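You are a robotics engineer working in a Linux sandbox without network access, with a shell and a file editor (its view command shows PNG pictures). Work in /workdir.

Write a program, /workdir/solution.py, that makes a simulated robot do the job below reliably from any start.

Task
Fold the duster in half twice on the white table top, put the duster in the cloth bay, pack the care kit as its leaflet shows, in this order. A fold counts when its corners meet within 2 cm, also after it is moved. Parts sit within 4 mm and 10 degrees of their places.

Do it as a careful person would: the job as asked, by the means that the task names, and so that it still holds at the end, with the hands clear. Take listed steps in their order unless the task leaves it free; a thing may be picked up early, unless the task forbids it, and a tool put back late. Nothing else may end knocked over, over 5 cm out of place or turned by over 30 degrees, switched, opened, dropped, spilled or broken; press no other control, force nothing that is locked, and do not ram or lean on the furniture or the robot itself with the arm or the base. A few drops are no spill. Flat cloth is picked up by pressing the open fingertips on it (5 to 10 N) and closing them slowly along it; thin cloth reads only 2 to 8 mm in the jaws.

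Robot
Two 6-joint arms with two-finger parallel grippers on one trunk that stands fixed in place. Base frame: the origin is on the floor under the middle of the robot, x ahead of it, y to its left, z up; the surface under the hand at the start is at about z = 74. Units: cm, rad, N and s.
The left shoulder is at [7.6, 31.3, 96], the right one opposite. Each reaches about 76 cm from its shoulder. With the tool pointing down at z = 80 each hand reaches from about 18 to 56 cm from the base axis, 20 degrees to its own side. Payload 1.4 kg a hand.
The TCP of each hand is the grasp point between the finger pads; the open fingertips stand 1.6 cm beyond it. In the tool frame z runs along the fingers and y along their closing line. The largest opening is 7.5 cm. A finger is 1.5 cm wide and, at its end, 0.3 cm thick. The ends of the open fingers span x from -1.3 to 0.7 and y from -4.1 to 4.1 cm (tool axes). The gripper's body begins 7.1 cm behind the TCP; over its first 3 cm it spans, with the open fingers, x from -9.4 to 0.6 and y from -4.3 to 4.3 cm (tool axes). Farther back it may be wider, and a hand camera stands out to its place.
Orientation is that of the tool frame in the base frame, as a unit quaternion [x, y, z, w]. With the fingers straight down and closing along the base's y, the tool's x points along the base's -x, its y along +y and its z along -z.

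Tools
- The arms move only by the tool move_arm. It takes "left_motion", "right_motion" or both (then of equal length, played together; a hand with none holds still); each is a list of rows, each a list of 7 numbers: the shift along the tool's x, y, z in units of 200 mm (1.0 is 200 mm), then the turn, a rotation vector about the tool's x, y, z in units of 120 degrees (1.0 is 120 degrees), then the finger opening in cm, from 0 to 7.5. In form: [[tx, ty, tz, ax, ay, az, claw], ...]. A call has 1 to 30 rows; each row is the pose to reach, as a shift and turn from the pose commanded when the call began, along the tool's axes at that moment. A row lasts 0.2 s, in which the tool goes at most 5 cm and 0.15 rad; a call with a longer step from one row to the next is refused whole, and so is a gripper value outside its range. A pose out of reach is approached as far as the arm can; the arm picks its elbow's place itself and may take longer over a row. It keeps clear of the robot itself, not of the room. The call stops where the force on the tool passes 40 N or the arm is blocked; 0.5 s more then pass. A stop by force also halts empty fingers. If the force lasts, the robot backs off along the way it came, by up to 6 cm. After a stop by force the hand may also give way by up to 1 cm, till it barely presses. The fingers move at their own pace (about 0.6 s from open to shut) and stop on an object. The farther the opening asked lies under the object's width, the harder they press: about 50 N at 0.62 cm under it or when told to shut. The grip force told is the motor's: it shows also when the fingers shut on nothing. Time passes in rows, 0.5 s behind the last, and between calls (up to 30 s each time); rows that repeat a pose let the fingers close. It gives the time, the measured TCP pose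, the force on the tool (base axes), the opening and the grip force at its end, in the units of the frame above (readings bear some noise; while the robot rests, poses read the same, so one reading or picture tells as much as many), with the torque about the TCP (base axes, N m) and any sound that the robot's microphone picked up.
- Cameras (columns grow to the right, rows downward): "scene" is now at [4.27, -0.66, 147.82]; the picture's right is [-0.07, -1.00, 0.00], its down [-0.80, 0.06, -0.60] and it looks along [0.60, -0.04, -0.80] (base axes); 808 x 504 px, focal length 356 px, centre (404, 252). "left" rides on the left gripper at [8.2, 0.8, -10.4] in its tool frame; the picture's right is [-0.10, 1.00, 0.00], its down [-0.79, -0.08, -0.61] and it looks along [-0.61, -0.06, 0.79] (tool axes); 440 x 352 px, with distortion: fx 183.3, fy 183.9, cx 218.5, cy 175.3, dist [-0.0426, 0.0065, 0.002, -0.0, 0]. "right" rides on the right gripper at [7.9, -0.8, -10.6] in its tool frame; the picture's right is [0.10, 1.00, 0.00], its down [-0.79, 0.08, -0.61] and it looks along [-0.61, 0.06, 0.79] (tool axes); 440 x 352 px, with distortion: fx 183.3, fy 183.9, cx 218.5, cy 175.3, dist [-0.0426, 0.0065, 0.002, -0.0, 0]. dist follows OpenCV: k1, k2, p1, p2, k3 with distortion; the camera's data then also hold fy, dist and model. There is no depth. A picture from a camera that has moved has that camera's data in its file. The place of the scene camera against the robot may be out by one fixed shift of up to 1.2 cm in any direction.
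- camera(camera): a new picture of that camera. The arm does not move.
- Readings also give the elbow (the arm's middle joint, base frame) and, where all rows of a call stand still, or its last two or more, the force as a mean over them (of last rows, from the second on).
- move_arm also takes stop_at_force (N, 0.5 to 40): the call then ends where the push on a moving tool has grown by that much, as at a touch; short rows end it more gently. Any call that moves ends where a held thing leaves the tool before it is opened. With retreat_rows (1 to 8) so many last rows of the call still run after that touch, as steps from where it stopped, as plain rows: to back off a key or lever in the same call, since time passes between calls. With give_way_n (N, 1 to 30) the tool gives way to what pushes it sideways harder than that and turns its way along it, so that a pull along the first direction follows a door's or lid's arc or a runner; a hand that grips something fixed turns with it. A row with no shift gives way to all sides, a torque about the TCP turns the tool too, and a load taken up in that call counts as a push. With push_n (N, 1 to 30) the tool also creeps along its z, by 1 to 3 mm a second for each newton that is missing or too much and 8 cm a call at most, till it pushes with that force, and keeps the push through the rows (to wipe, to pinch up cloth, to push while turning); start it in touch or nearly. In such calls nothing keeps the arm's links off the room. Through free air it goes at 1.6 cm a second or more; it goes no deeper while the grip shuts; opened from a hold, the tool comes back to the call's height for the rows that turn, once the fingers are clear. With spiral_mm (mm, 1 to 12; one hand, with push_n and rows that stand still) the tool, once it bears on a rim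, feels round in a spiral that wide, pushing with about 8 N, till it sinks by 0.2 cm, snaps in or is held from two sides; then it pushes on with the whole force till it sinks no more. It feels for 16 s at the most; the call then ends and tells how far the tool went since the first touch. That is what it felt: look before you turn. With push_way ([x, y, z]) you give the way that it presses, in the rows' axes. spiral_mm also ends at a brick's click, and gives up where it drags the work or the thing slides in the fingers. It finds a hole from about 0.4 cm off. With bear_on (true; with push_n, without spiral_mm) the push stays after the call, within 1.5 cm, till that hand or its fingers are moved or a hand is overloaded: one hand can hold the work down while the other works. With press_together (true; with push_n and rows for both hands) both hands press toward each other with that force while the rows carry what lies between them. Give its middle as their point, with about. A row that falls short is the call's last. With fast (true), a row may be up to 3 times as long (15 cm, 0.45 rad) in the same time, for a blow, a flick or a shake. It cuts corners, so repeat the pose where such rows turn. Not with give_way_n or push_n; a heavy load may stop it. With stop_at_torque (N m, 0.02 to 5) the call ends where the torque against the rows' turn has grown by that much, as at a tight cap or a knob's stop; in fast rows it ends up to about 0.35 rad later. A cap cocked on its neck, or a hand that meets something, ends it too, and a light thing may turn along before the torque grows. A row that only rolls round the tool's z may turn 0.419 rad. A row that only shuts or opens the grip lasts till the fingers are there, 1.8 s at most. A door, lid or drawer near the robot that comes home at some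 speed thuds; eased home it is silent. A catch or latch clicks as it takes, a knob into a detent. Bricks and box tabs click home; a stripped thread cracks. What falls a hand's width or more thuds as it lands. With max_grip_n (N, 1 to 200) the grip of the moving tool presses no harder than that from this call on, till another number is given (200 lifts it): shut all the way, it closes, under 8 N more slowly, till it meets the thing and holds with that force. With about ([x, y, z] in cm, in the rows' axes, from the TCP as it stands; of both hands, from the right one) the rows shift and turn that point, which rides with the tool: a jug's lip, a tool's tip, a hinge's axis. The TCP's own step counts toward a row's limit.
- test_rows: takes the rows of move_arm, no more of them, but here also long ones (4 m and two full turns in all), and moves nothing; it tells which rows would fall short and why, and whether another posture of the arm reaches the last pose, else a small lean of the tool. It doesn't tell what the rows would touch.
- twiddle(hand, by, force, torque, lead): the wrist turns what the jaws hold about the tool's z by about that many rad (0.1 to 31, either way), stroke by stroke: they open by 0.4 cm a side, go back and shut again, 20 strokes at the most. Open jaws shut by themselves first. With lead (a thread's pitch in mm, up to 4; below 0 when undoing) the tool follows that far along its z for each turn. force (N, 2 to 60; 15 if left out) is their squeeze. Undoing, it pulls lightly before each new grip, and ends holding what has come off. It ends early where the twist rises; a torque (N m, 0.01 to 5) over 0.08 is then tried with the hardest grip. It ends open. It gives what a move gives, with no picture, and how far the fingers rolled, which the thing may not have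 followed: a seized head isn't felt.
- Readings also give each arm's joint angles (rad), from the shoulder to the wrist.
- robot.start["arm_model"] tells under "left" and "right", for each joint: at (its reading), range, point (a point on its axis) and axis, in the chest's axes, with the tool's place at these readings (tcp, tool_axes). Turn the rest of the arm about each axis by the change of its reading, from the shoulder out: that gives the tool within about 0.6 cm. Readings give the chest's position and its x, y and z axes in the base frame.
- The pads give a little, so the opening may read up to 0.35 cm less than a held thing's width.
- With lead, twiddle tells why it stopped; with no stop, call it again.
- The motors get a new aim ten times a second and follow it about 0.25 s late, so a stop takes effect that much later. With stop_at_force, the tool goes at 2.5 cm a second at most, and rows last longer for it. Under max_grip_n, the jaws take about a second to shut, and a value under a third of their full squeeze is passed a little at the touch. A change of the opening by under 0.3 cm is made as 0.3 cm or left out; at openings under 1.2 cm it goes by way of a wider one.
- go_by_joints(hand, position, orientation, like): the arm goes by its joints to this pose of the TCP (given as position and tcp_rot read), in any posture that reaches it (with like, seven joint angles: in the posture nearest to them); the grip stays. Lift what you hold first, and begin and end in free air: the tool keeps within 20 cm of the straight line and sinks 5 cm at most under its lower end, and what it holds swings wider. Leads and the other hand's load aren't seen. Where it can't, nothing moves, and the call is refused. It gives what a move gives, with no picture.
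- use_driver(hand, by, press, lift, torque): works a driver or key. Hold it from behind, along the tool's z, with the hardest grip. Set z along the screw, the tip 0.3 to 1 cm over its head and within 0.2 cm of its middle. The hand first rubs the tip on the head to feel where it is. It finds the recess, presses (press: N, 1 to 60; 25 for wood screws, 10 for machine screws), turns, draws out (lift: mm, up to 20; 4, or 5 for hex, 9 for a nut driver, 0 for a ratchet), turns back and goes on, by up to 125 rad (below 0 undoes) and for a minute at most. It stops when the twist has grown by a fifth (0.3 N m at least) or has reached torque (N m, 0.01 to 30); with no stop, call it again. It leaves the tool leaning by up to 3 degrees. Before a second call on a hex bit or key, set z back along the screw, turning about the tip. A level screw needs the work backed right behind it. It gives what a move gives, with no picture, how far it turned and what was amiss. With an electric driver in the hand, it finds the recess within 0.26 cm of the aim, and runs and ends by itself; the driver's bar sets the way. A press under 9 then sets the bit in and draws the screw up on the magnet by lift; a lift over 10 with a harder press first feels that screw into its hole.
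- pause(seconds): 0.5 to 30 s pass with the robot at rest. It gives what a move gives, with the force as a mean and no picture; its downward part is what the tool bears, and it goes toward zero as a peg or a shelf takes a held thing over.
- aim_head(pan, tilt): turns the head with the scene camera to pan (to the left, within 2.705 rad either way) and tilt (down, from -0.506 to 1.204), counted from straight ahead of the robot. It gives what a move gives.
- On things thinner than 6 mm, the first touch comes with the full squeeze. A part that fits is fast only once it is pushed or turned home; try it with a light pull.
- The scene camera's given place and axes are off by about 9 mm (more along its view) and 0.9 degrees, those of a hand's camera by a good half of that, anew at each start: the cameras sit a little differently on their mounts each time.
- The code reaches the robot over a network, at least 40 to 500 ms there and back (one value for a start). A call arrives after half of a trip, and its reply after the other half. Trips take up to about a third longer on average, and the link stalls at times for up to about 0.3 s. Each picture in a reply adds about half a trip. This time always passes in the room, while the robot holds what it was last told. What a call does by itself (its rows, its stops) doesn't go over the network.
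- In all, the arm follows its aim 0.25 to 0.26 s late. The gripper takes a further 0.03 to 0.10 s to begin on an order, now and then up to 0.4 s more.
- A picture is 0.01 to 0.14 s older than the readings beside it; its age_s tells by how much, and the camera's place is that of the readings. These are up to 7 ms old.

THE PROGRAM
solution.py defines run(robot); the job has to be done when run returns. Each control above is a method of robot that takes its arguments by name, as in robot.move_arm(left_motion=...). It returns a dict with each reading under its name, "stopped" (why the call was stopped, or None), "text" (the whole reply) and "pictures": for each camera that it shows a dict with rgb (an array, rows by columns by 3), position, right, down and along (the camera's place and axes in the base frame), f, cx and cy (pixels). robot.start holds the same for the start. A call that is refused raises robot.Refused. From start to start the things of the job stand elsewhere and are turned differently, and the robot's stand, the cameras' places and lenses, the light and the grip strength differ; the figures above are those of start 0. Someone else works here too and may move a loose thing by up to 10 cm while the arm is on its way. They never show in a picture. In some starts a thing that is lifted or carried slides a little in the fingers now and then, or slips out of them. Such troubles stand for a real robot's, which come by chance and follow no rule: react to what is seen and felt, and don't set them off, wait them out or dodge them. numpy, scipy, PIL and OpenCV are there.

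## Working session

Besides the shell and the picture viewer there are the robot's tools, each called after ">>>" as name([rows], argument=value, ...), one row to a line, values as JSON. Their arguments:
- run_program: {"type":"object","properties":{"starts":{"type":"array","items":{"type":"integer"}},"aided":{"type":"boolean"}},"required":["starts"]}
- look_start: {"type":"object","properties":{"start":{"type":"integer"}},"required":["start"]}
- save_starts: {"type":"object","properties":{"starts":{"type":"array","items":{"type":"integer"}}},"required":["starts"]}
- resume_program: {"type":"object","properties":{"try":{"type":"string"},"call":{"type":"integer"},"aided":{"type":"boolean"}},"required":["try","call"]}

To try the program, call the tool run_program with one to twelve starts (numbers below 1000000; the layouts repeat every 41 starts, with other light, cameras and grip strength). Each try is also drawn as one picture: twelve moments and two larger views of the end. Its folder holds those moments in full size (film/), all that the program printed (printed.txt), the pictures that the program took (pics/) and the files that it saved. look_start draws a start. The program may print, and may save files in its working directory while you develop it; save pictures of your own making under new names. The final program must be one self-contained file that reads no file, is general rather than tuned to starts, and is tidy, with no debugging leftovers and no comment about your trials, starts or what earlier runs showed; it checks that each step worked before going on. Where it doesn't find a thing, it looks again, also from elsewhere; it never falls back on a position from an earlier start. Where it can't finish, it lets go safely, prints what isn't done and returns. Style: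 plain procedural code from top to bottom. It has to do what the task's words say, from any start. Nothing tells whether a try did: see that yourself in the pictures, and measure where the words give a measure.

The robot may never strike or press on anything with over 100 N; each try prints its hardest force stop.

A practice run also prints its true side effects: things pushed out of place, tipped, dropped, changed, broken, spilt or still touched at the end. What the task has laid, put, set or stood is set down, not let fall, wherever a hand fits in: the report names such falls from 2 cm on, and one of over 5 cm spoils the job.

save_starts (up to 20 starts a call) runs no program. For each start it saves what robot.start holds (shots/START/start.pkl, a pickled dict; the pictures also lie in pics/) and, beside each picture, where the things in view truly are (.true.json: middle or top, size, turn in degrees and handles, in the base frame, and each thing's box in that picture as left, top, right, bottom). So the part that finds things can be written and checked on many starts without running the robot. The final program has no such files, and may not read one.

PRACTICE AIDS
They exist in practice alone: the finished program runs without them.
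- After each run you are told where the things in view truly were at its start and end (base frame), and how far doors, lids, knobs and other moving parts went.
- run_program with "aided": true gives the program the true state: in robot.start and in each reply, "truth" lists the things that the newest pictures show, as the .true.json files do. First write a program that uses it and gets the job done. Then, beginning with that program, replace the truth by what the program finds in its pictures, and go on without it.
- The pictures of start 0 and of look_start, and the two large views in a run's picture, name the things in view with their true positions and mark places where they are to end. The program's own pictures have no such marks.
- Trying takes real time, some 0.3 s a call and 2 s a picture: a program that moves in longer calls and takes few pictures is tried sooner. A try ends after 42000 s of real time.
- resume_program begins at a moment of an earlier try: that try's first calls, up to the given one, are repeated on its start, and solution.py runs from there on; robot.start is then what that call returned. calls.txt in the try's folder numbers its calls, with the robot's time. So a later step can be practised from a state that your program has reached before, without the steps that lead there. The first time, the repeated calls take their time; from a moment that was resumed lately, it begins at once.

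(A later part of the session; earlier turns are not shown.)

```bash
cd /workdir/dev; sed -n 520,1030p e_cloth.py
```

```text
                      for spot, height in stations]}

    carry_cloth({hand: [raised(S["aim"][hand], 8.0)] for hand in SIDE})
    carry_cloth(ways([(start + 8 * way + [2, 0], HANGS + 6), (start, HANGS + 6)]))
    stations = ((0, HANGS + 1.5), (2, HANGS - 1), (HANGS + 1, 3.5), (HANGS + 4, 0.8))
    carry_cloth(ways([(start + way * gone, height) for gone, height in stations]))
    let_go(*SIDE, wide=5.0)
    S["trailing"] = start


def by_corner(outline, corner, way):
    """Takes a square corner and the straight edge that leaves it this way round."""
    leg = leg_of(outline, corner, way, 0, 26)
    near, far = sorted(SIDE, key=lambda hand: SIDE[hand] * (leg[81] - corner["tip"])[1])
    at_corner = edge_hold(near, corner, way, 0.3, openness(outline) < 0.6)
    for k in (81, 89, 73, 95) if at_corner else ():
        spot = leg[k] + 3.0 * way * left_of(unit(leg[k + 8] - leg[k - 8]))
        holds = {near: at_corner, far: hold_at(far, spot, bearing(far, spot) + np.array([0, 0.5, -0.5, 1, -1]), 0.0)}
        if fit_together(holds):
            top("turn", pts=[hold["spot"] for hold in holds.values()], outline=outline); print("TURN", near, way)  # DEV
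            turn_out(near, far, holds, way != SIDE[near])
            return True
    return False


def end_hold(hand, end, other):
    """The plan for pinching a point that sticks out, facing the other hand's point."""
    along = other - end["tip"]
    inward = unit(end["inward"] + 0.3 * unit(along))
    return hold_at(hand, end["tip"] + OFF_TIP * inward, [angle_of(inward + weight * unit(along)) for weight in (0.5, 2, 9)],
                   pitch_for(norm(along) - 4))


def by_ends(outline, left, right):
    """Takes two points that stick out and lays the duster out between them."""
    holds = {"left": end_hold("left", left, right["tip"]), "right": end_hold("right", right, left["tip"])}
    if not fit_together(holds):
        return False
    top("ends", pts=[hold["spot"] for hold in holds.values()], outline=outline); print("ENDS")  # DEV
    take_up(holds)
    lay_out(max(norm(between_hands()) - 1, 15.0))
    let_go(*SIDE)
    return True


def by_point(outline, edge, inward):
    """One hand takes the top layer near the border and draws the duster across the zone. The other one takes the
    corner that trails, and both lay it out."""
    for hand in sorted(SIDE, key=lambda hand: norm(edge - BASE[hand][:2]) + 15 * SIDE[hand] * inward[1]):
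        hold = hold_at(hand, edge + 4.2 * inward, angle_of(inward) + np.array([0, 0.5, -0.5, math.pi, 1, -1]), 0.1, 4.6)
        if hold:
            break
    else:
        return False
    top("trail", pts=[hold["spot"]], outline=outline); print("TRAIL")  # DEV
    take_up({hand: hold})
    carry_cloth({hand: trailing_way(hand)}, 3.5)
    other, held = other_hand(hand), tip_of(hand)[:2]
    tail = max(corners_of(see_cloth("tail")), key=lambda end: norm(end["tip"] - held), default=None)
    hold = tail and norm(tail["tip"] - held) > 18 and end_hold(other, tail, held)
    if hold and gap(hand) < 0.45:
        take_up({other: hold})
        lay_out(max(norm(between_hands()) - 1, 15.0))
        let_go(*SIDE)
    else:
        let_go(hand)
        S["trailing"] = tail["tip"] if tail else S["zone"]
    return True


def near_corners(outline):
    """The corners that face the robot if the duster lies nearly square, whether they show or not; else None."""
    middle, angle, length, width = rectangle_of(outline)
    ahead = heading(wrap(angle, math.pi / 2))
    across = np.ptp(outline @ left_of(ahead))
    if openness(outline) < 0.7 or area_of(outline) < 0.85 * length * width or abs(across - CLOTH) > 1.5:
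        return None
    corners = end_corners(middle + ahead * (((outline - middle) @ ahead).min() + 0.3), -ahead, across - 0.6)
    return {hand: dict(corner, ear=math.sqrt(2) * np.linalg.norm(outline - corner["tip"], axis=1).min())
            for hand, corner in corners.items()}


def ways_to_spread(outline):
    """What the duster might be taken by: (merit, the step, its arguments)."""
    corners, middle, is_open, found = corners_of(outline), outline.mean(0), openness(outline) > 0.33, []
    for first in corners:
        from_tail, flaw = norm(first["tip"] - S["trailing"]), min(first["flaw"], 1.5)
        found.append((8 + 25 * (not is_open) + 0.5 * norm(first["tip"] - middle) - 0.2 * from_tail - 2 * flaw, by_point,
                      (first["tip"], unit(first["inward"] + unit(middle - first["tip"])))))
        for way in (1, -1):
            rough = line_of(leg_of(outline, first, way, 1, 21))[2]
            if flaw < 1 and rough < 0.55 and is_open:
                found.append((39 - 8 * flaw - 0.3 * from_tail - 10 * rough, by_corner, (first, way)))
        for second in corners:
            between, along = first["tip"] - second["tip"], (second["index"] - first["index"]) % len(outline) * SPACING
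            length, flaws = norm(between), (flaw, min(second["flaw"], 1.5))
            if unit(between)[1] > 0.5 and length > 17:
                merit = min(length, 28) - 4 * sum(flaws) - 0.3 * (first["tip"] + second["tip"] - 2 * middle)[0]
                found.append((merit - 10 * (along > length + 8 and openness(outline) > 0.6), by_ends, (first, second)))
                if max(flaws) < 1.1 and 24.5 < length < CLOTH + 1.4 and 21 < along < length + 1.5 and openness(outline) > 0.45:
                    merit = 65 if length > CLOTH - 1.2 else 40
                    found.append((merit - sum(flaws), by_edge, ({"left": first, "right": second},)))
    if near_corners(outline):
        found.append((52, by_edge, (near_corners(outline),)))
    for k in range(0, len(outline), 16):
        found.append((0.0, by_point, (outline[k - 4], left_of(unit(outline[k] - outline[k - 8])))))
    return found


def spread_more(outline, chance):
    """Makes the most promising step towards a duster that hangs by one hem; chance varies the choice."""
    def rank(way):
        return chance * S["dice"].normal() - way[0] + 15 * (way[1] is not by_corner and way[1].__name__ == S["last step"])

    for _, step, arguments in sorted(ways_to_spread(outline), key=rank):
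        if step(outline, *arguments):
            S["last step"] = step.__name__
            return
    raise Failed("the duster lies out of reach")


# ---------------------------------------------------------------- folding

# How far short of the far end, and how high, the hands pass as they lay half of the duster down and turn back over it.
FOLDING = [(1, HANGS - 0.9), (5, 23), (10.5, 20), (15, 17.3), (18.3, 14.5), (16, 11), (13, 9.2), (9.5, 6.3, 0.3 * TRAIL)]


def end_corners(end, outward, width):
    """By hand, the corners of an end of this width as they should be."""
    along = left_of(outward) * np.sign(outward[0])
    return {hand: {"tip": end + side * width / 2 * along, "inward": unit(-outward - side * along), "legs": 7.0}
            for hand, side in SIDE.items()}


def open_along(way, steps, hands=tuple(SIDE)):
    """Lets go of what was laid down going this way. The fingers on that side keep their place while the others open;
    each step gives the opening, and how far the hands have gone on and up."""
    start, frames = {hand: S["aim"][hand] for hand in hands}, []
    for opening, ahead, up in steps:
        frames.append({})
        for hand, (p, R) in start.items():
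            tip = placed(TIP, (p, R)) + R[:, 1] * np.sign(R[:2, 1] @ -way) * opening / 2 + at(way * ahead, up)
            frames[-1][hand] = (*holding(hand, tip[:2], tip[2] - S["felt table"][hand], R), opening)
    play(frames)


def slip_off(way, reach=5.0):
    """The fingers open a little as they go on, so that the hem unrolls between them and slides out."""
    steps = [(0.7, 0.6, 0)] + [(1.5, ahead, 0) for ahead in np.arange(1.4, reach, 0.67)]
    open_along(way, steps + [(3.0, reach + 0.3, 1.0), (4.5, reach + 0.3, 3.5)])


def lay_on(far, span):
    """Lays the hem that the hands hold on the far corners. Gives these as last seen."""
    ahead = -left_of(unit(far["left"]["tip"] - far["right"]["tip"]))
    for stations in ([(HELD + 3.0, 3.1, TRAIL)] * 2, [(HELD + 0.8, 1.6, TRAIL)] + [(HELD, 1.1, TRAIL)] * 2):
        ends = {hand: corner["tip"] + (S["aim"][hand][0] - S["pose"][hand][0])[:2] * [0, 1] for hand, corner in far.items()}
        carry_cloth(facing((ends["left"] + ends["right"]) / 2, ahead, span, stations), 1.2)
        if len(stations) == 2:
            far = {hand: corner_in(look(hand), dict(corner, legs=4.75), 1.5, CLOTH_Z + 0.2) or corner for hand, corner in far.items()}
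    for hand in SIDE: keep(look(hand), "down"); print("DOWN", hand, "tip-far", (tip_of(hand)[:2] - far[hand]["tip"]) @ np.array([ahead, left_of(ahead)]).T, tr() and [(np.array(c) + at(gauge(), 0) - tip_of(hand)).round(1).tolist() for c in tr()[0] if norm(c - tip_of(hand)) < 7])  # DEV
    slip_off(ahead)
    return far, ahead


def pat(corners):
    """A pinch leaves a corner curled. The shut fingertips brush these corners outwards and hold them flat."""
    def poses(inside, height):
        return {hand: holding(hand, corner["tip"] + inside * corner["inward"], levels[hand] + height, tool(-0.5 * SIDE[hand]))
                for hand, corner in corners.items()}

    def run_through(stations, step):
        play(rows_through([{hand: (*pose, 0.0) for hand, pose in poses(*station).items()} for station in stations], step))

    levels = {hand: level_at(corner["tip"]) for hand, corner in corners.items()}
    S["grip"].update({hand: 0.0 for hand in corners})
    travel({hand: [pose] for hand, pose in poses(5.5, 4.0).items()})
    run_through([(5.5, 1.2)] + [(5.5, -0.4)] * 3, 1.0)
    levels = {hand: tip_of(hand)[2] - S["felt table"][hand] for hand in corners}
    print("   pat levels", levels, [S["last"][hand + "_ft_force"] for hand in corners])  # DEV
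    run_through([(5.5, 0.9), (5.5, 0.7), (0.8, 0.6)], 0.7)
    patted("swept", corners)  # DEV
    run_through([(0.8, 1.5), (2.5, 4.0)], 1.5)
    corners = {hand: corner_in(look(hand), corner, 3.0, CLOTH_Z + level_at(corner["tip"])) or corner for hand, corner in corners.items()}
    run_through([(1.3, 2.5)] + [(0.8, -0.6)] * 15, 1.0)
    patted("held", corners)  # DEV
    run_through([(0.8, 1.0), (1.5, 4.0)], 1.5)
    patted("free", corners)  # DEV


def first_fold(span):
    """With a hem in the hands: hangs the duster, lays its lower half down towards the robot and the hem on its far
    end. Tells whether that end came to lie flat; if not, the hands still hold the duster."""
    end = np.array([max(43.0, S["zone"][0] + 14.5), max(0.5, S["zone"][1])])
    carry_cloth(abreast(hanging_stations(end[0] + 8 - S["zone"][0]), span))
    carry_cloth(facing(end, heading(0), span, [(-8, HANGS + 2)] + [(-8, HANGS + 0.8)] * 4 + FOLDING), 1.5)
    far = {hand: corner_in(look(hand), corner, 4.0) for hand, corner in end_corners(end, heading(0), CLOTH).items()}
    between = all(far.values()) and far["left"]["tip"] - far["right"]["tip"]
    print("FAR", between, norm(between), tr())  # DEV
    if abs(norm(between) - CLOTH - 0.3) > 1.3 or min(corner["fit"] for corner in far.values()) < 0.72:
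        return False
    far, ahead = lay_on(far, span)
    S["folds"] = 1
    for hand in SIDE: keep(look(hand), "laid" + hand)  # DEV
    print("LAID", strip_err(ahead))  # DEV
    pat(far)
    S["askew"] = not layers_meet(far, 1.8, 1.9)
    return True


def unfold(outline):
    """Takes the top layer of a first fold that has gone wrong and lays the duster out again."""
    middle, angle, length, width = rectangle_of(outline)
    ahead = heading(angle + math.pi / 2)
    holds = {hand: corner_hold(hand, corner, -SIDE[hand], pitch_for(length - 5), 2.5, 6.6, -2.0)
             for hand, corner in end_corners(middle + ahead * width / 2, ahead, length).items()}
    print("UNFOLD")  # DEV
    if fit_together(holds):
        take_up(holds)
        lay_out(norm(between_hands()), HANGS - 2.2)
        smooth_far_hem()


def turn_strip(outline):
    """Presses both hands on the duster that is folded once and turns it on the table till it points ahead."""
    middle, first, _, _ = rectangle_of(outline)
    goal, frames = np.array([max(49.0, S["zone"][0] + 17), -1.5]), []
    for share in [0] * 5 + list(np.linspace(0, 1, 20)) + [1] * 2:
        angle, centre = first - share * (first + 0.08 * np.sign(first)), middle + share * (goal - middle)
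        frames.append({hand: holding(hand, centre - side * 9 * heading(angle), 0.5, rot([-0.3 * side * math.cos(angle), 0, 0])
                                     @ tool(angle + 0.455 - 0.925 * side)) for hand, side in SIDE.items()})
    S["grip"].update({hand: 0.0 for hand in SIDE})
    approach({hand: raised(pose, 4.0) for hand, pose in frames[0].items()})
    if play(rows_through([{hand: (*raised(pose, up), 0.0) for hand, pose in frames[0].items()} for up in (1.5, 0.3, 0.3)], 2.0)):
        press([{hand: (p - at(give_of(hand, (p, R)), 0) * min(k / 4, 1), R, 0.0) for hand, (p, R) in frame.items()}
               for k, frame in enumerate(frames)], 4)
    travel({hand: [(S["aim"][hand][0] + [0, side, 3.0], S["aim"][hand][1])] for hand, side in SIDE.items()}, 2.0)


def at_hem(ahead, trail, pitch):
    return rot(at(left_of(ahead) * trail, 0)) @ tool(angle_of(ahead) - math.pi / 2, pitch)


def at_crease(ahead, trail, yaw):
    return rot(at(left_of(ahead) * trail, 0)) @ rot(at(0.45 * ahead, 0)) @ tool(angle_of(ahead) + yaw)


def take_both_layers(corners, ahead):
    """Takes the near end of the strip. A scoop would leave the lower of the two loose corners lying. So the right hand
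    lifts the crease, and the left one slides a finger under both hems beside the corners that still lie."""
    def crease_up(share):
        spot = crease + share ** 2 * (3.0 * ahead + 3.0 * along)
        return holding("right", spot, 8.4 * share, at_crease(ahead, 0.4 * share ** 2, 0.0), ahead)

    def under_hem(depth, height, opening=6.0):
        R = at_hem(ahead, -0.6, 0.6)
        lower_tip = at(corner + depth * ahead - 3.7 * along, TABLE_Z + height) + behind
        return lower_tip + R[:, 1] * np.sign(R[:2, 1] @ ahead) * opening / 2 - R @ TIP, R, float(opening)

    along, corner, behind = left_of(ahead), corners["left"]["tip"], np.zeros(3)
    hold = corner_hold("right", corners["right"], 1, 0.12, 2.7, 2.6)
    if hold is None:
        raise LostHold
    corner = corner + take_up({"right": hold}, layers=2)["right"]["corner"]["tip"] - corners["right"]["tip"]
    crease, S["grip"]["left"] = tip_of("right")[:2], 6.0
    carry_cloth({"right": [crease_up(share) for share in (0.35, 0.6, 0.8, 1, 1)]}, 1.0)
    outline = see_cloth("tent")
    moved = max(outline[np.linalg.norm(outline - corner, axis=1) < 5], default=corner,
                key=lambda point: point @ (0.38 * along - 0.92 * ahead)) - corner
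    corner = corner + along * (moved @ along) + ahead * np.clip(moved @ ahead - 0.55, -2.0, 0.6)
    print("TENT", (corner - corners["left"]["tip"]) @ np.array([ahead, along]).T, tr() and sorted([((np.array(c[:2]) + gauge() - corner) @ np.array([ahead, along]).T).round(1).tolist() for c in tr()[0]], key=norm)[:2])  # DEV
    p, R, _ = under_hem(-1.5, 4.0)
    approach({"left": (p + at(5 * along, 0), R)})
    play(rows_through([{"left": under_hem(-1.5, height)} for height in (3.5, 2.0, 2.0, 2.0)], 1.0))
    behind = np.clip(S["aim"]["left"][0] - S["pose"]["left"][0], -1.5, 1.5)
    print("behind", behind); show("ready", ahead)  # DEV
    play(rows_through([{"left": under_hem(depth, 1.1)} for depth in (-0.7, 1.6, 1.6)], 0.8))
    show("in", ahead)  # DEV
    for height in (1.1, 1.6):
        if play([{"left": under_hem(1.6, height, opening)} for opening in (*np.arange(gap("left"), 0.6, -0.4), 0, 0, 0)]):
            break
    show("shut", ahead)  # DEV
    if not all(map(has_cloth, SIDE)) or gap("left") > 0.3:
        play(rows_through([{"left": under_hem(-3, 4.0, 3.0)}], 0.5))
        travel({"right": [crease_up(share) for share in (0.8, 0.6, 0.4, 0.15)]}, 1.0)
        raise LostHold


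def with_strip(corner, span, stations):
    """The ways of the hands that hold the strip's end, through stations: how far short of this far left corner, how
    high, and how much the fingers trail. The twist of the crease in the right hand takes up some cloth."""
    ahead = heading(angle_of(corner["inward"]) + 0.75 * math.pi)
    twist = max(-1.1, -1.2 - angle_of(ahead))
    left = corner["tip"] - 4.2 * left_of(ahead)
    right = left - span * left_of(ahead)
    return {"left": [holding("left", left - short * ahead, height, at_hem(ahead, trail, 0.3), ahead)
                     for short, height, trail in stations],
            "right": [holding("right", right - short * ahead, 0.85 * height, at_crease(ahead, max(trail, 0.4), twist), ahead)
                      for short, height, trail in stations]}


def second_fold(outline):
    """Folds the strip into a square: takes its near end, draws the strip into reach, and lays that end on the far one."""
    middle, angle, length, width = rectangle_of(outline)
    ahead = heading(angle)
    corners = end_corners(middle - ahead * length / 2, -ahead, width)
    set_layers(ahead); S["P0"] = corners["left"]["tip"]; print("START", layers(ahead))  # DEV
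    take_both_layers(corners, ahead)
    S["askew"], span = True, norm(tip_of("left") - tip_of("right")) + TAUT
    drawn = max(42.0, S["zone"][0] + 14) - corners["left"]["tip"][0]
    far = {"tip": corners["left"]["tip"] + drawn * ahead, "inward": heading(angle - 0.75 * math.pi), "legs": 4.75}
    carry_cloth(with_strip(far, span, [(drawn - 4, 6.5, -0.2), (13, 12.5, 0), (18.5, 15.8, 0)]), 1.5)
    for reach, stations in ((7.0, [(16, 11.8, 0), (12, 10.2, 0.1), (8.5, 7.6, 0.35)]), (2.5, [(4.7, 4.2, TRAIL)] * 2),
                            (1.5, [(2.4, 2.4, TRAIL)] + [(2.2, 1.4, TRAIL)] * 2)):
        show("lay", ahead)  # DEV
        seen = corner_in(look("left"), far, reach, CLOTH_Z + 0.3)
        far = seen or far
        behind = (S["aim"]["left"][0] - S["pose"]["left"][0])[:2] * [0, 1]
        carry_cloth(with_strip(dict(far, tip=far["tip"] + behind), span, stations), 1.3)
    show("down", ahead)  # DEV
    ahead = heading(angle_of(far["inward"]) + 0.75 * math.pi)
    open_along(ahead, [(0.8, 0.4, 0), (1.6, 1, 0), (2.4, 1.6, 0), (3.2, 2.2, 0.2), (4, 3, 0.6), (4, 3.5, 1.6), (4, 3.8, 3), (4, 3.8, 4)])
    S.update({"folds": 2, "open corner": angle_of(-far["inward"])})
    keep(look("left"), "Lreleased"); print("RELEASED", layers(ahead))  # DEV
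    withdraw(["right"])
    S["askew"] = not layers_meet({"left": far}, 2.1, 2.2)


# ---------------------------------------------------------------- putting the duster in the bay

# The way of the fingers that tow the duster over the rim: x and y from the middle of the bay, and the height.
TOWING = [(-9.2, 14.5, 6), (-7.6, 10.7, 7), (-5.6, 6.9, 6.5), (-1.8, 1.1, 5.2), (1.2, -2.2, 3.4), (5.5, -5.9, 1.6)]


def diagonal_of(outline):
    """The middle of the folded duster, and the way from there to its open corner."""
    middle, angle, length, width = rectangle_of(outline)
    S["open corner"] += wrap(angle + math.pi / 4 - S["open corner"], math.pi / 2)
    out = heading(S["open corner"])
    return middle, out * (width + length) / math.sqrt(8)


def from_bay(x, y):
    return placed(np.array([BAY_X + x, y, 0]), S["caddy"])[:2]


def beside_bay():
    """Where the middle of the folded duster lies before it is towed into the bay."""
    return np.maximum(from_bay(-14, 24.5), [27.0, -math.inf])


def turn_to_bay():
    """How far the folded duster has to turn for the corner where its creases meet to point at the bay."""
    return wrap(angle_of(S["caddy"][1][:, 0]) + 2.21 - S["open corner"])


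def is_beside_bay(outline):
    middle, _ = diagonal_of(outline)
    return norm(middle - beside_bay()) < 4.5 and abs(turn_to_bay()) < 0.4


def slide_to_bay(outline):
    """Presses the open fingertips on the folded duster and slides it beside the bay."""
    middle, diagonal = diagonal_of(outline)
    turn = turn_to_bay()
    poses = [holding("right", middle + share * (beside_bay() - middle), 0.7,
                     tool(bearing("right", (middle + beside_bay()) / 2) + turn * (share - 0.5)))
             for share in list(np.linspace(0, 1, 27)) + [1] * 3]
    S["grip"]["right"] = 7.0
    approach({"right": raised(poses[0], 4.0)})
    if play(rows_through([{"right": (*raised(poses[0], up), 7.0)} for up in (1.5, 0.5, 0.5)], 2.0)):
        bear_evenly({"right": poses[0]}, 4)
        p0, R0 = S["aim"]["right"]
        press([{"right": (p + p0 - poses[0][0], R0 @ poses[0][1].T @ R, 7.0)} for p, R in poses], 4)
        S["open corner"] += turn
    st("right", "slid")  # DEV
    straight("right", *raised(S["aim"]["right"], 5.0), step=1.5)


def stow(outline):
    """Scoops up the corner where both creases meet, which holds all layers alike, and tows the duster into the bay."""
    middle, diagonal = diagonal_of(outline)
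    inward, depth = unit(diagonal), 5.0
    hold = hold_at("right", middle - diagonal + inward * (depth - OUTSIDE) / 2,
                   angle_of(inward) - math.pi / 2 + np.array([0, 0.2, -0.2, -0.4]), 0.1, depth + OUTSIDE,
                   {"tip": middle - diagonal, "inward": inward}, inward)
    if hold is None:
        raise LostHold
    R, turn = take_up({"right": hold}, 8, 4)["right"]["pose"][1], turn_to_bay() + 0.1
    watch("right", "got"); print("GOT", layers(heading(S["open corner"] - math.pi / 4)))  # DEV
    way = [holding("right", tip_of("right")[:2] - 2 * inward, 3.0, R)]
    way += [holding("right", from_bay(x, y), height, rot([0, 0, turn]) @ R) for x, y, height in TOWING]
    carry_cloth({"right": way}, 1.3)
    S.update({"folds": 3, "open corner": S["open corner"] + turn})
    watch("right", "tow"); print("TOW", layers(heading(S["open corner"] - math.pi / 4)))  # DEV
    steps = [(opening, 0.8 * opening, 0) for opening in (0.6, 1.2, 1.8, 2.4, 3, 3)] + [(3, 2.4, up) for up in (1.5, 3, 5, 7)]
    open_along(-heading(S["open corner"]), steps, ["right"])


def corner_views(corners):
    """Close pictures of these corners, from outside and from so low down that the edges of the layers show."""
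    poses = {}
    for hand, corner in corners.items():
        spot = corner["tip"] + 6.5 * corner["inward"]
        yaw = bearing(hand, spot) + np.clip(wrap(angle_of(corner["inward"]) - bearing(hand, spot)), -1.7, 1.7)
        poses[hand] = holding(hand, spot, 2.4 + 8 * level_at(spot), tool(yaw, 0.62 - 0.5 * level_at(spot)))
        S["grip"][hand] = OPEN
    if all(norm(pose[0] - S["aim"][hand][0]) < 12 for hand, pose in poses.items()):
        travel({hand: [raised(pose, 1.5), pose, pose] for hand, pose in poses.items()})
    else:
        approach(poses)
    return {hand: look(hand) for hand in corners}


def edge_marks(light):
    """Where this even picture of a corner shows sharp lines; those along its rows or columns may be faint."""
    detail, marks = cv2.GaussianBlur(light, (0, 0), 1.5) - cv2.GaussianBlur(light, (0, 0), 3.2), 0
    for across, down, least in ((0.1, 0.1, 0.014), (12, 0.1, 0.011), (0.1, 12, 0.011)):
        drawn_out = cv2.GaussianBlur(detail, (0, 0), sigmaX=across, sigmaY=down)
        contrast = cv2.GaussianBlur(np.hypot(drawn_out, 3 * np.hypot(*np.gradient(drawn_out))), (0, 0), 1.5)
        crest = contrast > 0.7 * cv2.dilate(contrast, np.ones((15, 15))) * (across != down)
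        marks |= np.uint8(crest & (contrast > max(least, 2.6 * np.median(contrast[100:, 100:]))))
    _, labels, sizes, _ = cv2.connectedComponentsWithStats(marks)
    return marks * (sizes[:, 2:4].max(1) > 24)[labels]


def top_corner(view, corner, z):
    """The corner of the top layer: the nearest point to the outline's corner that can be reached from well inside
    without crossing an edge."""
    legs = np.array([heading(angle_of(corner["inward"]) + side * math.pi / 4) for side in (1, -1)])
    spots = corner["tip"] + np.dstack(np.meshgrid(*[np.arange(-2, 8, 0.05)] * 2)) @ legs
    light = np.log(np.float32(view["rgb"]) + 10) @ np.float32([0.4, 0.4, 0.2])
    marks = edge_marks(sample(light, project(view, np.dstack([spots, np.full(spots.shape[:2], z)]))))
    smooth = cv2.erode(1 - marks, np.ones((31, 31)), borderValue=0)
    smooth[:45] = smooth[:, :45] = 0
    labels = cv2.connectedComponents(smooth)[1]
    inner = labels[140:, 140:]
    if not inner.any():
        return spots[-1, -1]
    top = cv2.dilate(np.uint8(labels == np.bincount(inner[inner > 0]).argmax()), np.ones((43, 43)))
    return spots[top > 0][np.linalg.norm(spots[top > 0] - corner["tip"], axis=1).argmin()]


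def layers_meet(corners, short, over=math.inf):
    """Whether at these corners the top layer ends less than short from the outline's corner, and less than over
    from where the corner is given."""
    views, meet = corner_views(corners), True
    for hand, corner in corners.items():
        z = CLOTH_Z + 0.2 + level_at(corner["tip"] + 5 * corner["inward"])
        seen = corner_in(views[hand], dict(corner, legs=6.0), 3.0, z)
        tip = seen and top_corner(views[hand], seen, z)
        meet &= bool(seen and norm(tip - seen["tip"]) < short and norm(tip - corner["tip"]) < over)
        checked(hand, views[hand], corners, seen, tip)  # DEV
    meet = oracle(meet)  # DEV
    return meet


def open_corner(outline):
    middle, diagonal = diagonal_of(outline)
    return {"tip": middle + diagonal, "inward": -unit(diagonal)}


def is_strip(outline):
    _, _, length, width = rectangle_of(outline)
    print("is_strip", width, length, area_of(outline) / (width * length))  # DEV
    return 13.9 < width < 15.7 and 28 < length < 31.5 and area_of(outline) > 0.9 * width * length


def is_square(outline):
    _, _, length, width = rectangle_of(outline)
    print("is_square", width, length, area_of(outline) / (width * length))  # DEV
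    return 13.2 < width and length < 17 and area_of(outline) > 0.77 * width * length


def is_in_bay(outline):
    return np.abs(in_caddy_frame(outline) - [BAY_X, 0]).max() < BAY_HALF + 0.6


# ---------------------------------------------------------------- the cloth's place

def choose_zone():
    """The middle of the near end of the patch of table on which the duster is spread."""
    x, y = S["table"]
    S["zone"] = np.array([max(25.0, x - 33), max(y + 1.5, -1.5)])
    S["felt table"] = {hand: TABLE_Z for hand in SIDE}


def in_zone(spots, extra=0.0):
    x, y = (spots - S["zone"]).T
    return (x < 40 + extra) & (y < 26 + extra)


def note_duster(outline):
    (x, y), sizes, angle = cv2.minAreaRect(np.float32(outline))
    S["duster"] = ((np.array([x, y, TABLE_Z]), rot([0, 0, math.radians(angle)])), np.append(sizes, 4.4) / 2, False)


def clear_zone():
    """Stands the parts that are in the duster's way farther to the left."""
    for _ in range(16):
        check_parts()
        extra = {name: 5.0 if name == "bottle" else PARTS[name]["size"][0] / 2 - 1 for name in S["parts"]}
        names = [name for name, pose in S["parts"].items() if in_zone(pose[0][:2], extra[name])]
        names.sort(key=lambda name: (name != "bottle", norm(S["parts"][name][0][:2] - BASE["left"][:2])))
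        if not any(shift_part("left", name, S["zone"] + [8, 40], lambda spots: ~in_zone(spots, extra[name] + 1.5))
                   for name in names):
            print("zone left with", names)  # DEV
            break
        park("left")
```

```bash
cd /workdir/dev; cat c_see.py; cat l2.py
```

```text
# ---------------------------------------------------------------- shapes

# Colours against the table's white: log red/green, log green/blue and log brightness, then their tolerances.
COLOURS = {"red": (0.95, 0.05, -0.9, 0.25, 0.12, 0.6), "green": (-0.52, 0.45, -0.9, 0.2, 0.18, 0.6),
           "amber": (0.46, 0.58, -1.0, 0.11, 0.23, 0.5), "cork": (0.245, 0.375, -0.45, 0.06, 0.08, 0.5),
           "brown": (0.29, 0.19, -1.15, 0.09, 0.08, 0.4), "black": (0.0, -0.03, -1.35, 0.07, 0.08, 0.35),
           "yellow": (0.19, 0.87, -0.5, 0.08, 0.2, 0.6), "cream": (0.055, 0.13, -0.35, 0.07, 0.09, 0.6),
           "white": (0.0, 0.025, -0.15, 0.06, 0.06, 0.55), "foam": (-0.15, 0.08, -1.2, 0.1, 0.1, 0.45),
           "card": (0.3, 0.35, -0.6, 0.1, 0.12, 0.6)}

# Along a finger: z, the x of its back and its thickness, in tool axes.
FINGER = [(1.6, -0.9, 0.25), (0.0, -2.0, 0.45), (-1.0, -2.6, 0.65), (-2.0, -3.3, 1.1), (-3.0, -4.0, 1.55),
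          (-4.0, -4.7, 1.95), (-5.0, -5.5, 2.3), (-6.0, -6.3, 2.7), (-7.0, -7.0, 3.0)]


def shape_of(size, is_round, edges, skin):
    """edges: (point, direction, normal, other normal, is a crease); skin: (point, normal, colour)."""
    return {"size": np.array(size), "round": is_round, "edges": [np.array(column) for column in zip(*edges)],
            "skin": [np.array(column) for column in zip(*skin)]}


def box_shape(size, colour):
    half, axes, edges, skin = np.array(size) / 2, np.eye(3), [], []
    for i, j, k in ((0, 1, 2), (1, 2, 0), (2, 0, 1)):
        count = max(3, round(size[i] * 1.2))
        for a in (1, -1):
            for b in (1, -1):
                edges += [(half * (a * axes[j] + b * axes[k] + t * axes[i]), axes[i], a * axes[j], b * axes[k], True)
                          for t in np.linspace(-1, 1, 2 * count + 1)[1::2] * 0.9]
                skin += [(half * (a * axes[i] + 0.45 * b * axes[j] + t * axes[k]), a * axes[i], colour)
                         for t in (-0.5, 0.5)]
    return shape_of(size, False, edges, skin)


def round_shape(sections):
    """A body of revolution from (lower z, its radius, upper z, its radius, colour), bottom first."""
    height, width, edges, skin = sections[-1][2], 2 * max(section[1] for section in sections), [], []
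    for n in range(24):
        out, before, after = (at(heading((n + d) * math.pi / 12), 0) for d in (0, -0.5, 0.5))
        for k, (z0, r0, z1, r1, colour) in enumerate(sections):
            low, high = out * r0 + UP * (z0 - height / 2), out * r1 + UP * (z1 - height / 2)
            slope = UP * (r0 - r1) / (z1 - z0)
            count = max(2, round((z1 - z0) * 1.2))
            edges += [(low + (high - low) * t, unit(high - low), before + slope, after + slope, False)
                      for t in np.linspace(0, 1, 2 * count + 1)[1::2]]
            if k == 0 or colour != sections[k - 1][4]:
                edges.append((low, np.cross(UP, out), out, -UP if k == 0 else out, True))
            if n % 3 == 0:
                skin.append(((low + high) / 2, unit(out + slope), colour))
        edges.append((high, np.cross(UP, out), out, UP, True))
        if n % 4 == 0:
            skin.append((high - out * r1 / 2, UP, colour))
    return shape_of((width, width, height), True, edges, skin)


# The kit's parts in the leaflet's order, with the frame at their middle and z along their upright axis.
PARTS = {"pot": round_shape([(0, 1.6, 3.9, 1.6, "white"), (4.0, 1.47, 5.8, 1.47, "red")]),
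         "tin": round_shape([(0, 2.87, 4.6, 2.9, "green")]),
         "bottle": round_shape([(0, 2.17, 2.0, 2.17, "amber"), (2.0, 2.18, 7.3, 2.18, "cream"),
                                (7.3, 2.25, 9.6, 1.05, "amber"), (9.65, 1.22, 11.2, 1.22, "black")]),
         "cork": box_shape((5.7, 2.7, 7.5), "cork"),
         **{colour: box_shape((1.9, 1.9, 6.0), colour) for colour in ("black", "brown", "yellow", "white")}}
STICKS = ("black", "brown", "yellow", "white")

# The caddy, with its frame on the table under its middle and x towards the cloth bay.
FOAM_Z, RIM_Z, FLOOR_Z = 3.05, 3.4, 0.4
CADDY_HALF, BAY_X, BAY_HALF = np.array([17.35, 11.0]), 6.35, 10.6
ROUND_POCKETS = {"bottle": (-8.7, 6.8, 2.3), "tin": (-8.7, 0.0, 3.0), "pot": (-8.7, -6.8, 1.7)}
FRONT_ROW_X, STICK_POCKETS_Y, LABEL_X = -14.93, (-9.15, -5.45, 5.45, 9.15), -16.69


def level_edges(x, y, half_x, half_y, z, spacing, sides=(0, 1, 2, 3)):
    """Edge points round a level rectangle; its sides are counted from the far one to the left."""
    edges = []
    for side in sides:
        out = at(heading(side * math.pi / 2), 0)
        along = np.cross(UP, out)
        count = max(2, round(2 * (half_x if side % 2 else half_y) / spacing))
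        edges += [([x, y, z] + (out + t * along) * [half_x, half_y, 0], along, UP, UP, True)
                  for t in np.linspace(-1, 1, 2 * count + 1)[1::2] * 0.92]
    return edges


def caddy_shape():
    edges, skin = level_edges(FRONT_ROW_X, 0, 1.41, 2.96, FOAM_Z, 0.7), []
    for x, y, radius in ROUND_POCKETS.values():
        for out in (at(heading(n * math.pi / 12), 0) for n in range(24)):
            edges.append(([x, y, FOAM_Z] + out * radius, np.cross(UP, out), UP, UP, True))
    for y in STICK_POCKETS_Y:
        edges += level_edges(FRONT_ROW_X, y, 1.01, 1.01, FOAM_Z, 0.65)
        edges += level_edges(LABEL_X, y, 0.55, 1.33, FOAM_Z, 0.65, (0, 1, 3))
    edges += level_edges(BAY_X, 0, 11.0, 11.0, RIM_Z, 1.3, (0, 1, 3))
    edges += level_edges(BAY_X, 0, BAY_HALF, BAY_HALF, RIM_Z, 1.3)
    edges += level_edges(-11.0, 0, 6.35, 11.0, FOAM_Z, 1.1, (1, 2, 3))
    for y in np.linspace(-10, 10, 7):
        skin += [([x, y, FOAM_Z], UP, "foam") for x in (-5.2, -12.3, -13.2)]
        skin += [([x, y, RIM_Z], UP, "card") for x in (-3.5, 6.0, 16.0)]
    return shape_of((34.7, 22.0, RIM_Z), False, edges, skin)


CADDY = caddy_shape()
TABLE_HALF = np.array([35.0, 60.2])
TABLE = shape_of((*2 * TABLE_HALF, 0), False, level_edges(0, 0, *TABLE_HALF, 0, 2.0, (0, 1, 3)),
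                 [([x, y, 0], UP, "white") for x in (-15, 10, 31) for y in (-56, 25, 56)])


def finger_points(opening, side):
    return np.array([[x, side * (opening / 2 + y), z] for z, back, thick in FINGER
                     for x in np.linspace(0.7, back, 4) for y in (0, thick)])


# ---------------------------------------------------------------- seeing things

def studied(cam):
    """Adds to a picture what the searches need: what the robot itself hides, its colours and its edges."""
    rgb = cam["rgb"]
    pixels = np.dstack(np.meshgrid(np.arange(1.5, rgb.shape[1], 4), np.arange(1.5, rgb.shape[0], 4)))
    on_plate = np.zeros(pixels.shape[:2], bool)
    for level in PLATE[2] + np.array([0.2, -4.0, -8.0]):
        x, y, _ = np.moveaxis(on_plane(cam, pixels, level), -1, 0)
        on_plate |= (x < PLATE[0] + 1.2) & (np.abs(y) < PLATE[1]) & (cam["pose"][0][2] > level)
    hidden = cv2.resize(np.uint8(on_plate), rgb.shape[1::-1])
    if cam["name"] in SIDE:
        mounted = dict(cam, pose=S["fix"][cam["name"]]["mount"])
        below = int(project(mounted, [0.7, 0, -5.5])[1])
        hidden[below:] |= S["own gripper"][cam["name"]][below:]
        for side in (1, -1):
            cv2.fillPoly(hidden, [cv2.convexHull(np.int32(project(mounted, finger_points(cam["gap"], side)) + 0.5))], 1)
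        hidden = cv2.dilate(hidden, np.ones((7, 7), np.uint8))
    table = np.stack(np.meshgrid(np.arange(20.0, 75, 1.5), np.arange(-65.0, 45, 1.5), TABLE_Z), -1).reshape(-1, 3)
    seen = sample(rgb * (1 - hidden[..., None]), project(cam, table), 0).astype(float)
    seen = seen[(seen.min(1) > 0.68 * seen.max(1)) & (seen.min(1) > 0.6 * np.percentile(seen.min(1), 99))]
    logs = np.log((rgb + 6.0) / ((np.median(seen, 0) if len(seen) > 8 else np.full(3, 165.0)) + 6)).astype(np.float32)
    root = np.sqrt(rgb.astype(np.float32) + 4)
    soft = cv2.GaussianBlur(root, (0, 0), 0.9)
    across, down = cv2.Sobel(soft, -1, 1, 0, scale=1 / 8), cv2.Sobel(soft, -1, 0, 1, scale=1 / 8)
    return dict(cam, free=1 - hidden, root=root, likeness={},
                tones=np.dstack([logs[..., 0] - logs[..., 1], logs[..., 1] - logs[..., 2], logs.mean(2)]),
                slopes=np.dstack([(across ** 2).sum(2), (across * down).sum(2), (down ** 2).sum(2)]))


def look(name):
    return studied(picture(name))


def likeness(view, colour):
    """For each pixel, from 0 to 1, how well it has this colour."""
    if colour not in view["likeness"]:
        centre, tolerance = np.float32(COLOURS[colour]).reshape(2, 3)
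        view["likeness"][colour] = np.exp(-0.5 * (((view["tones"] - centre) / tolerance) ** 2).sum(2))
    return view["likeness"][colour]


def edges_seen(shape, view, places, R):
    """For the shape at each of the places: its edge points, their pixels and normals, and which of them show."""
    points, directions, normals, others, crease = shape["edges"]
    points = places[:, None] + points @ R.T
    to_camera = view["pose"][0] - points
    first, second = ((to_camera * (n @ R.T)).sum(-1) > 0 for n in (normals, others))
    pixels = project(view, points)
    along = unit(project(view, points + 0.05 * directions @ R.T) - pixels)
    shows = ((first != second) | (first & crease)) & (sample(view["free"], pixels, 0) > 0)
    return points, pixels, along[..., ::-1] * [-1, 1], shows


def support(shape, views, places, R, shaded=False):
    """For each of the places, from 0 to 1, how well the pictures show the shape's edges and colours there.
    In the shade of a hand, colours count for little."""
    sums = np.zeros((4, len(places)))
    for view in views:
        _, pixels, normals, shows = edges_seen(shape, view, places, R)
        slopes, nx, ny = sample(view["slopes"], pixels), normals[..., 0], normals[..., 1]
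        square = slopes[..., 0] * nx * nx + 2 * slopes[..., 1] * nx * ny + slopes[..., 2] * ny * ny
        total = slopes[..., 0] + slopes[..., 2]
        sums[:2] += [(shows * (square / (total + 0.015)) ** 3).sum(1), shows.sum(1)]
        points, normals, colours = shape["skin"]
        points = places[:, None] + points @ R.T
        pixels = project(view, points)
        shows = ((unit(view["pose"][0] - points) * (normals @ R.T)).sum(-1) > 0.2) & (sample(view["free"], pixels, 0) > 0)
        for colour in set(colours):
            some = colours == colour
            sums[2] += (sample(likeness(view, colour), pixels[:, some]) * shows[:, some]).sum(1)
        sums[3] += shows.sum(1)
    return sums[0] / (sums[1] + 5) * np.minimum(1, 0.75 * shaded + sums[2] / (sums[3] + 1) / 0.5)


def nearest_edges(view, pixels, normals, reach):
    """Looks along each normal for the picture's edge; gives its pixel and whether there is one."""
    steps = np.arange(-reach - 1, reach + 1.01, 0.5)
    lines = pixels[:, None] + steps[:, None] * normals[:, None]
    profile = sum(sample(view["root"], lines + k * normals[:, None, ::-1] * [1, -1]) for k in (-1, 0, 1)) / 3
    slope, steps = np.linalg.norm(profile[:, 2:] - profile[:, :-2], axis=2), steps[1:-1]
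    peaks = (slope[:, 1:-1] >= slope[:, 2:]) & (slope[:, 1:-1] >= slope[:, :-2])
    best = np.argmax(peaks * np.sqrt(slope[:, 1:-1]) * np.exp(-0.5 * (steps[1:-1] / reach) ** 2), 1) + 1
    before, top, after = (slope[np.arange(len(best)), best + k] for k in (-1, 0, 1))
    offset = steps[best] + 0.25 * np.clip((before - after) / np.minimum(before - 2 * top + after, -1e-6), -1, 1)
    return pixels + offset[:, None] * normals, (top > 0.15) & peaks.any(1)


def fit_pose(shape, views, pose, spread, reaches=(5, 3, 2, 1.5)):
    """Shifts and turns the pose, by about spread (x, y, z and three turns), till the shape's edges fit."""
    change = np.zeros(6)
    for reach in reaches:
        p, R = nudged(pose, change)
        targets = []
        for view in views:
            _, pixels, normals, shows = (a[0] for a in edges_seen(shape, view, p[None], R))
            if shows.sum() > 5:
                found, good = nearest_edges(view, pixels[shows], normals[shows], reach)
                targets.append((view, shape["edges"][0][shows][good], found[good], normals[shows][good]))

        def errors(x):
            place, axes = nudged(pose, x)
            return np.concatenate([((project(view, place + points @ axes.T) - found) * normals).sum(1)
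                                   for view, points, found, normals in targets])

        if targets:
            change = robust_fit(errors, change, np.maximum(spread, 1e-5), (reach / 3,))
    return nudged(pose, change)


def grid(low, high, step):
    return np.stack(np.meshgrid(*(np.arange(a, b + 1e-6, step) for a, b in zip(low, high))), -1).reshape(-1, 2)


def best_pose(shape, views, spots, z, turns, shaded=False):
    """Tries the shape at these spots in each of the turns and polishes the best. Gives its support and pose."""
    places = np.column_stack([spots, np.full(len(spots), z)])
    scores = np.array([support(shape, views, places, R, shaded) for R in turns])
    best = (0.0, None)
    for index in np.argsort(-scores, axis=None)[:4]:
        turn, place = divmod(index, len(spots))
        upright = shape["round"] and turns[turn][2, 2] > 0.5
        p, R = fit_pose(shape, views, (places[place], turns[turn]), [1, 1, 0, 0, 0, 0 if upright else 0.3], (3, 2, 1.5))
        best = max(best, (float(support(shape, views, p[None], R, shaded)[0]), (p, R)), key=lambda pair: pair[0])
    return best


def upper_part(shape, low):
    """The shape without what lies below low in its own frame."""
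    return dict(shape, **{key: [column[shape[key][0][:, 2] > low] for column in shape[key]] for key in ("edges", "skin")})


def stances(name, fallen):
    """The ways in which a part can rest on the table: the height of its middle, and its axes at all headings."""
    shape = PARTS[name]
    if not fallen:
        period = math.pi if name == "cork" else math.pi / 2
        yaws = [0.0] if shape["round"] else np.arange(0, period, math.pi / 10)
        return [(shape["size"][2] / 2, [rot([0, 0, yaw]) for yaw in yaws])]
    yaws = np.arange(0, 2 * math.pi if shape["round"] else math.pi, math.pi / 12)
    return [(shape["size"][down] / 2, [rot([0, 0, yaw]) @ rot(math.pi / 2 * np.eye(3)[1 - down]) for yaw in yaws])
            for down in ((0, 1) if name == "cork" else (0,))]


def colour_votes(colour, views, spots, heights):
    """How much the pictures show this colour, and not a wide patch of it, at these levels over each spot."""
    votes, seen = np.zeros(len(spots)), np.ones(len(spots))
    for view in views:
        like = likeness(view, colour)
        if colour == "white":
            light = view["tones"][..., 2]
            around = cv2.medianBlur(np.uint8(np.clip(128 + 100 * light, 0, 255)), 31) / np.float32(100) - 1.28
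            like = like * cv2.GaussianBlur(np.minimum(np.abs(light - around), 0.15), (0, 0), 2)
        like = like - 0.8 * cv2.blur(like, (41, 41))
        for height in heights:
            pixels = project(view, np.column_stack([spots, np.full(len(spots), height)]))
            free = sample(view["free"], pixels, 0)
            votes += free * sample(like, pixels)
            seen += free
    return votes / seen


def find_part(name, views, spots, level, fallen):
    """The best pose of the part resting on this level at one of the spots, with its support."""
    best, colour = (0.0, None), {"pot": "red", "tin": "green", "bottle": "amber"}.get(name, name)
    for half, turns in stances(name, fallen):
        heights = {"pot": [4.6, 5.6], "bottle": [6.3, 7.3]}.get(name, [0.4 * half, half, 1.9 * half])
        votes = colour_votes(colour, views, spots, level + np.array([half] if fallen else heights))
        if fallen and name in ("pot", "bottle"):
            votes = np.max([colour_votes(colour, views, spots + (2.0 if name == "pot" else 2.8) * heading(angle),
                                         [level + half]) for angle in np.arange(8) * math.pi / 4], 0)
        elif name == "bottle":
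            votes = np.minimum(votes, colour_votes("black", views, spots, [level + 10.2, level + 11.2])) + 0.1 * votes
        tried = spots[np.argsort(-votes)[:(400 if name in ("white", "bottle") else 120) * (3 if fallen else 1)]]
        best = max(best, best_pose(PARTS[name], views, tried, level + half, turns), key=lambda pair: pair[0])
    return best


def find_caddy(views):
    """The caddy's pose and its support; its dark foam and its card bay tell where to try it."""
    spots = grid((18, -75), (80, 20), 1.5)
    points, _, colours = CADDY["skin"]
    best = (-1.0, None, None)
    for yaw in np.arange(-0.6, 0.61, 0.1):
        places = np.column_stack([spots, np.full(len(spots), TABLE_Z)])[:, None] + points @ rot([0, 0, yaw]).T
        votes = sum(sample(likeness(view, colour), project(view, places[:, colours == colour]), 0).sum(1)
                    for view in views for colour in set(colours))
        best = max(best, (votes.max(), spots[votes.argmax()], yaw), key=lambda entry: entry[0])
    _, spot, yaw = best
    return best_pose(CADDY, views, grid(spot - 2.4, spot + 2.4, 0.4), TABLE_Z,
                     [rot([0, 0, yaw + turn]) for turn in np.arange(-0.12, 0.121, 0.03)])

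def lost():
    import traceback, sys
    print('LOST', gap('left'), gap('right'), [f.name for f in traceback.extract_tb(sys.exc_info()[2])][1:])

def each_round(outline):
    pickle.dump((outline, tr(), gauge()), open('o%03d.pkl' % _N[0], 'wb'))
    _, angle, _, _ = rectangle_of(outline)
    if S['last']['time'] > S.setdefault('limit', S['last']['time'] + LIMIT) + 300 * (S['folds'] > 0 and not S['askew']): raise Failed('time')
    if S['folds'] == 1 and abs(angle) <= 0.2: print('TURNED', strip_err(heading(angle + math.pi / 2))); mark('turned%d' % _N[0])
    if S['folds'] == 2: mark('packet%d' % _N[0]); print('PACKET')
    if S['folds'] == 3: mark('bay%d' % _N[0]); q = in_caddy_frame(outline) - [BAY_X, 0]; print('INBAY', is_in_bay(outline), q.min(0), q.max(0))

def checked(hand, view, corners, seen, tip):
    S['far'] = corners
    if S['folds'] == 1: S.pop('layers', None)
    sample_view(view, 'chk%d%s' % (S['folds'], hand), heading(S.get('open corner', 0) - math.pi / 4))
    print('MEASURE', S['folds'], hand, seen and '%.1f %.1f' % (norm(tip - seen['tip']), norm(tip - corners[hand]['tip'])))

def oracle(meet):
    if S['folds'] == 1: print('FOLDED', strip_err(heading(0)), meet)
    print('VERDICT', S['folds'], meet, dists())
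    return meet

LIMIT = 1150
```

```bash
cd /workdir/dev; python3 s2.py '199*' | cut -c1-900
```

```text
21: 16=22 T 19=43 U 22=71 E 30=96 E f FOLDED@611 (1.6 -0.5 0.9) (-3.1 -1.3 0.0) False 50=50 rej(1.9 3.4 28.9) unf 57=74 E f FOLDED@799 (-0.2 -1.4 1.0) (-1.9 -1.4 0.0) False 77=49 rej(1.7 2.4 29.3) unf 85=46 U 88=52 N 90=50 T 93=50 U arm! lost:take_up 98=48 N 100=32 U 103=66 N 105=46 force!
23: 8=21 T 11=37 N 13=48 U 16=56 N 18=67 U 21=47 Et 29=76 E 37=79 E f 47=86 E 55=77 U arm! lost:take_up 57=77 T 60=43 U 64=65 U 67=72 E f FOLDED@971 (1.4 0.0 0.4) (0.8 0.4 0.2) True 87=51 88=50 TURNED(1.0 1.4) REL 1.3 105=26 PACKET(1.3) 106=26 PACKET(1.4) 110=25 BAY(2.1)@1135 rej(0.1 1.1 2.1) 111=25 T 114=49 N 116=48
24: 13=20 T 16=32 T 19=35 U 22=37 N 24=35 U ?! 28=36 N 30=37 U 33=69 E 41=98 E f 51=98 E f FOLDED@815 (0.2 0.0 0.9) (-0.3 0.0 1.3) True 71=50 72=50 TURNED(0.8 1.5) REL 2.5 90=24 PACKET(2.7) rej(0.1 0.2 2.7) 91=24 T 94=32 T 97=30 T 100=46 N 102=70 E 109=80 N 111=66 body!
26: 10=25 T 13=28 T 16=46 N 18=98 E f FOLDED@459 (0.1 -0.2 1.5) (-1.1 -0.3 0.4) True 38=52 39=50 TURNED(1.3 1.5) REL 2.6 56=26 PACKET(2.6) 57=26 PACKET(2.4) 61=25 BAY(1.4)@641
27: 8=21 T 11=20 T 14=25 T 17=24 T 20=35 N 22=75 E 30=95 E f 39=98 E f FOLDED@651 (0.8 1.0 0.5) (0.9 0.2 1.6) True 59=52 60=51 TURNED(1.4 1.9) REL 5.5 77=26 PACKET(5.5) rej(0.9 2.1 5.5) 78=26 T 81=49 U 84=87 E f 94=88 E 102=88 E 110=87 E 118=87 E f FOLDED@1172 (-0.5 -0.4 1.3) (0.1 -0.8 0.5) True 138=51 139=51 TURNED(0.8 1.3) REL 1.5 156=26 PACKET(1.5) 157=26 PACKET(1.4) 161=26 BAY(1.4)@1335
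29: 8=21 T 11=45 U 14=66 E 22=99 E f FOLDED@395 (0.4 -1.1 0.0) (1.6 2.7 1.1) False 42=50 rej(1.2 3.3 29.1) unf 49=43 N 51=53 U 54=74 N 56=80 E f FOLDED@699 (-0.3 -0.4 0.0) (-0.2 -0.4 0.4) True 76=51 77=45 TURNED(0.4 0.8) rej(0.4 0.8 29.2) 78=45 T 81=33 N 83=45 T 86=42 U arm! 91=43 N arm! lost:lay_out 93=34 N 95=46 U 99=45 U 104=47
30: 16=22 T 19=61 E 26=82 E f FOLDED@461 (-0.5 0.1 0.9) (0.3 0.5 1.3) False 46=52 rej(1.0 1.4 29.0) unf 53=85 E f FOLDED@605 (-0.4 -0.9 0.1) (-0.3 -0.1 0.0) True 73=50 74=51 TURNED(0.1 0.9) REL 2.1 92=25 PACKET(2.1) 93=26 PACKET(2.0) 97=26 BAY(2.1)@800
43: 9=22 T 12=23 T 15=32 T 18=41 N 20=33 T 23=34 N 25=44 T 28=44 N 30=54 U 33=67 U 36=77 E 44=88 E f FOLDED@907 (-2.2 -1.8 0.9) (5.5 0.5 0.3) False 64=46 rej(3.0 5.5 29.8) unf 74=70 E 82=88 E 89=93 E f FOLDED@1210 (0.0 0.4 0.4) (-0.3 0.9 1.3) True 109=51 110=51 TURNED(0.7 1.7) REL 3.3 128=28 force!
45: 15=21 T 18=52 Et 26=80 E f FOLDED@423 (0.1 0.1 1.2) (0.5 -0.2 0.7) True 46=51 47=52 TURNED(0.9 1.3) REL 1.0 64=27 PACKET(1.0) rej(0.2 0.4 1.0) 65=27 T 68=36 N 70=52 U 75=72 U 78=53 Et 86=84 E 93=100 E f FOLDED@1023 (-0.7 -1.5 2.2) (0.0 0.0 0.2) False 113=51 rej(0.2 2.8 29.1) unf 119=92 E f 129=89 E 136=97 E f 147=86 E f 157=86
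47: 8=21 T 11=55 N 13=76 E f FOLDED@378 (0.3 0.7 0.4) (0.9 0.3 1.7) True 33=51 34=51 TURNED(0.9 1.4) REL 3.4 51=27 PACKET(3.4) rej(0.7 1.3 3.4) 52=27 T 55=28 T 58=28 N 60=25 T 63=51 N 65=39 T 68=37 U 71=71 E 78=90 E 86=98 E 94=98 E 103=98 E 111=86 E f 121=99
49: 16=25 T 19=47 U 22=59 E 30=95 E f FOLDED@463 (0.0 0.2 0.2) (0.3 0.5 0.9) True 50=49 51=50 TURNED(0.4 1.0) REL 2.6 68=27 PACKET(2.6) 69=28 PACKET(2.3) 73=27 BAY(3.0)@635 rej(0.6 0.9 3.0) 77=27 T 80=51 U arm! 83=57 U 86=73 E 94=86 E f FOLDED@931 (-0.1 -0.2 1.1) (-0.1 -0.2 0.0) False 114=51 rej(0.2 1.1 28.9) unf 121=92 E f 131=99 E 139=91 E 147=86 E f 156=94 E 164=87 E f FOLDED@1385 (1.5 -3.2 0.6) (-3.7 -1.3 0.6) False 184=48
51: 12=21 T 15=32 U 18=51 N body! 20=44 T 23=49 N 25=73 T 28=39 N 30=27 T 33=22 T 36=40 N 38=33 T 41=50 U 44=67 E 52=80 E 59=97 E f 68=96 E f FOLDED@1387 (0.2 -0.4 0.0) (-0.2 -0.1 1.4) True 88=52 89=51 TURNED(0.4 1.4) REL 0.9 106=27 PACKET(0.9) 107=27 PACKET(0.8) 111=25 BAY(0.7)@1565
```

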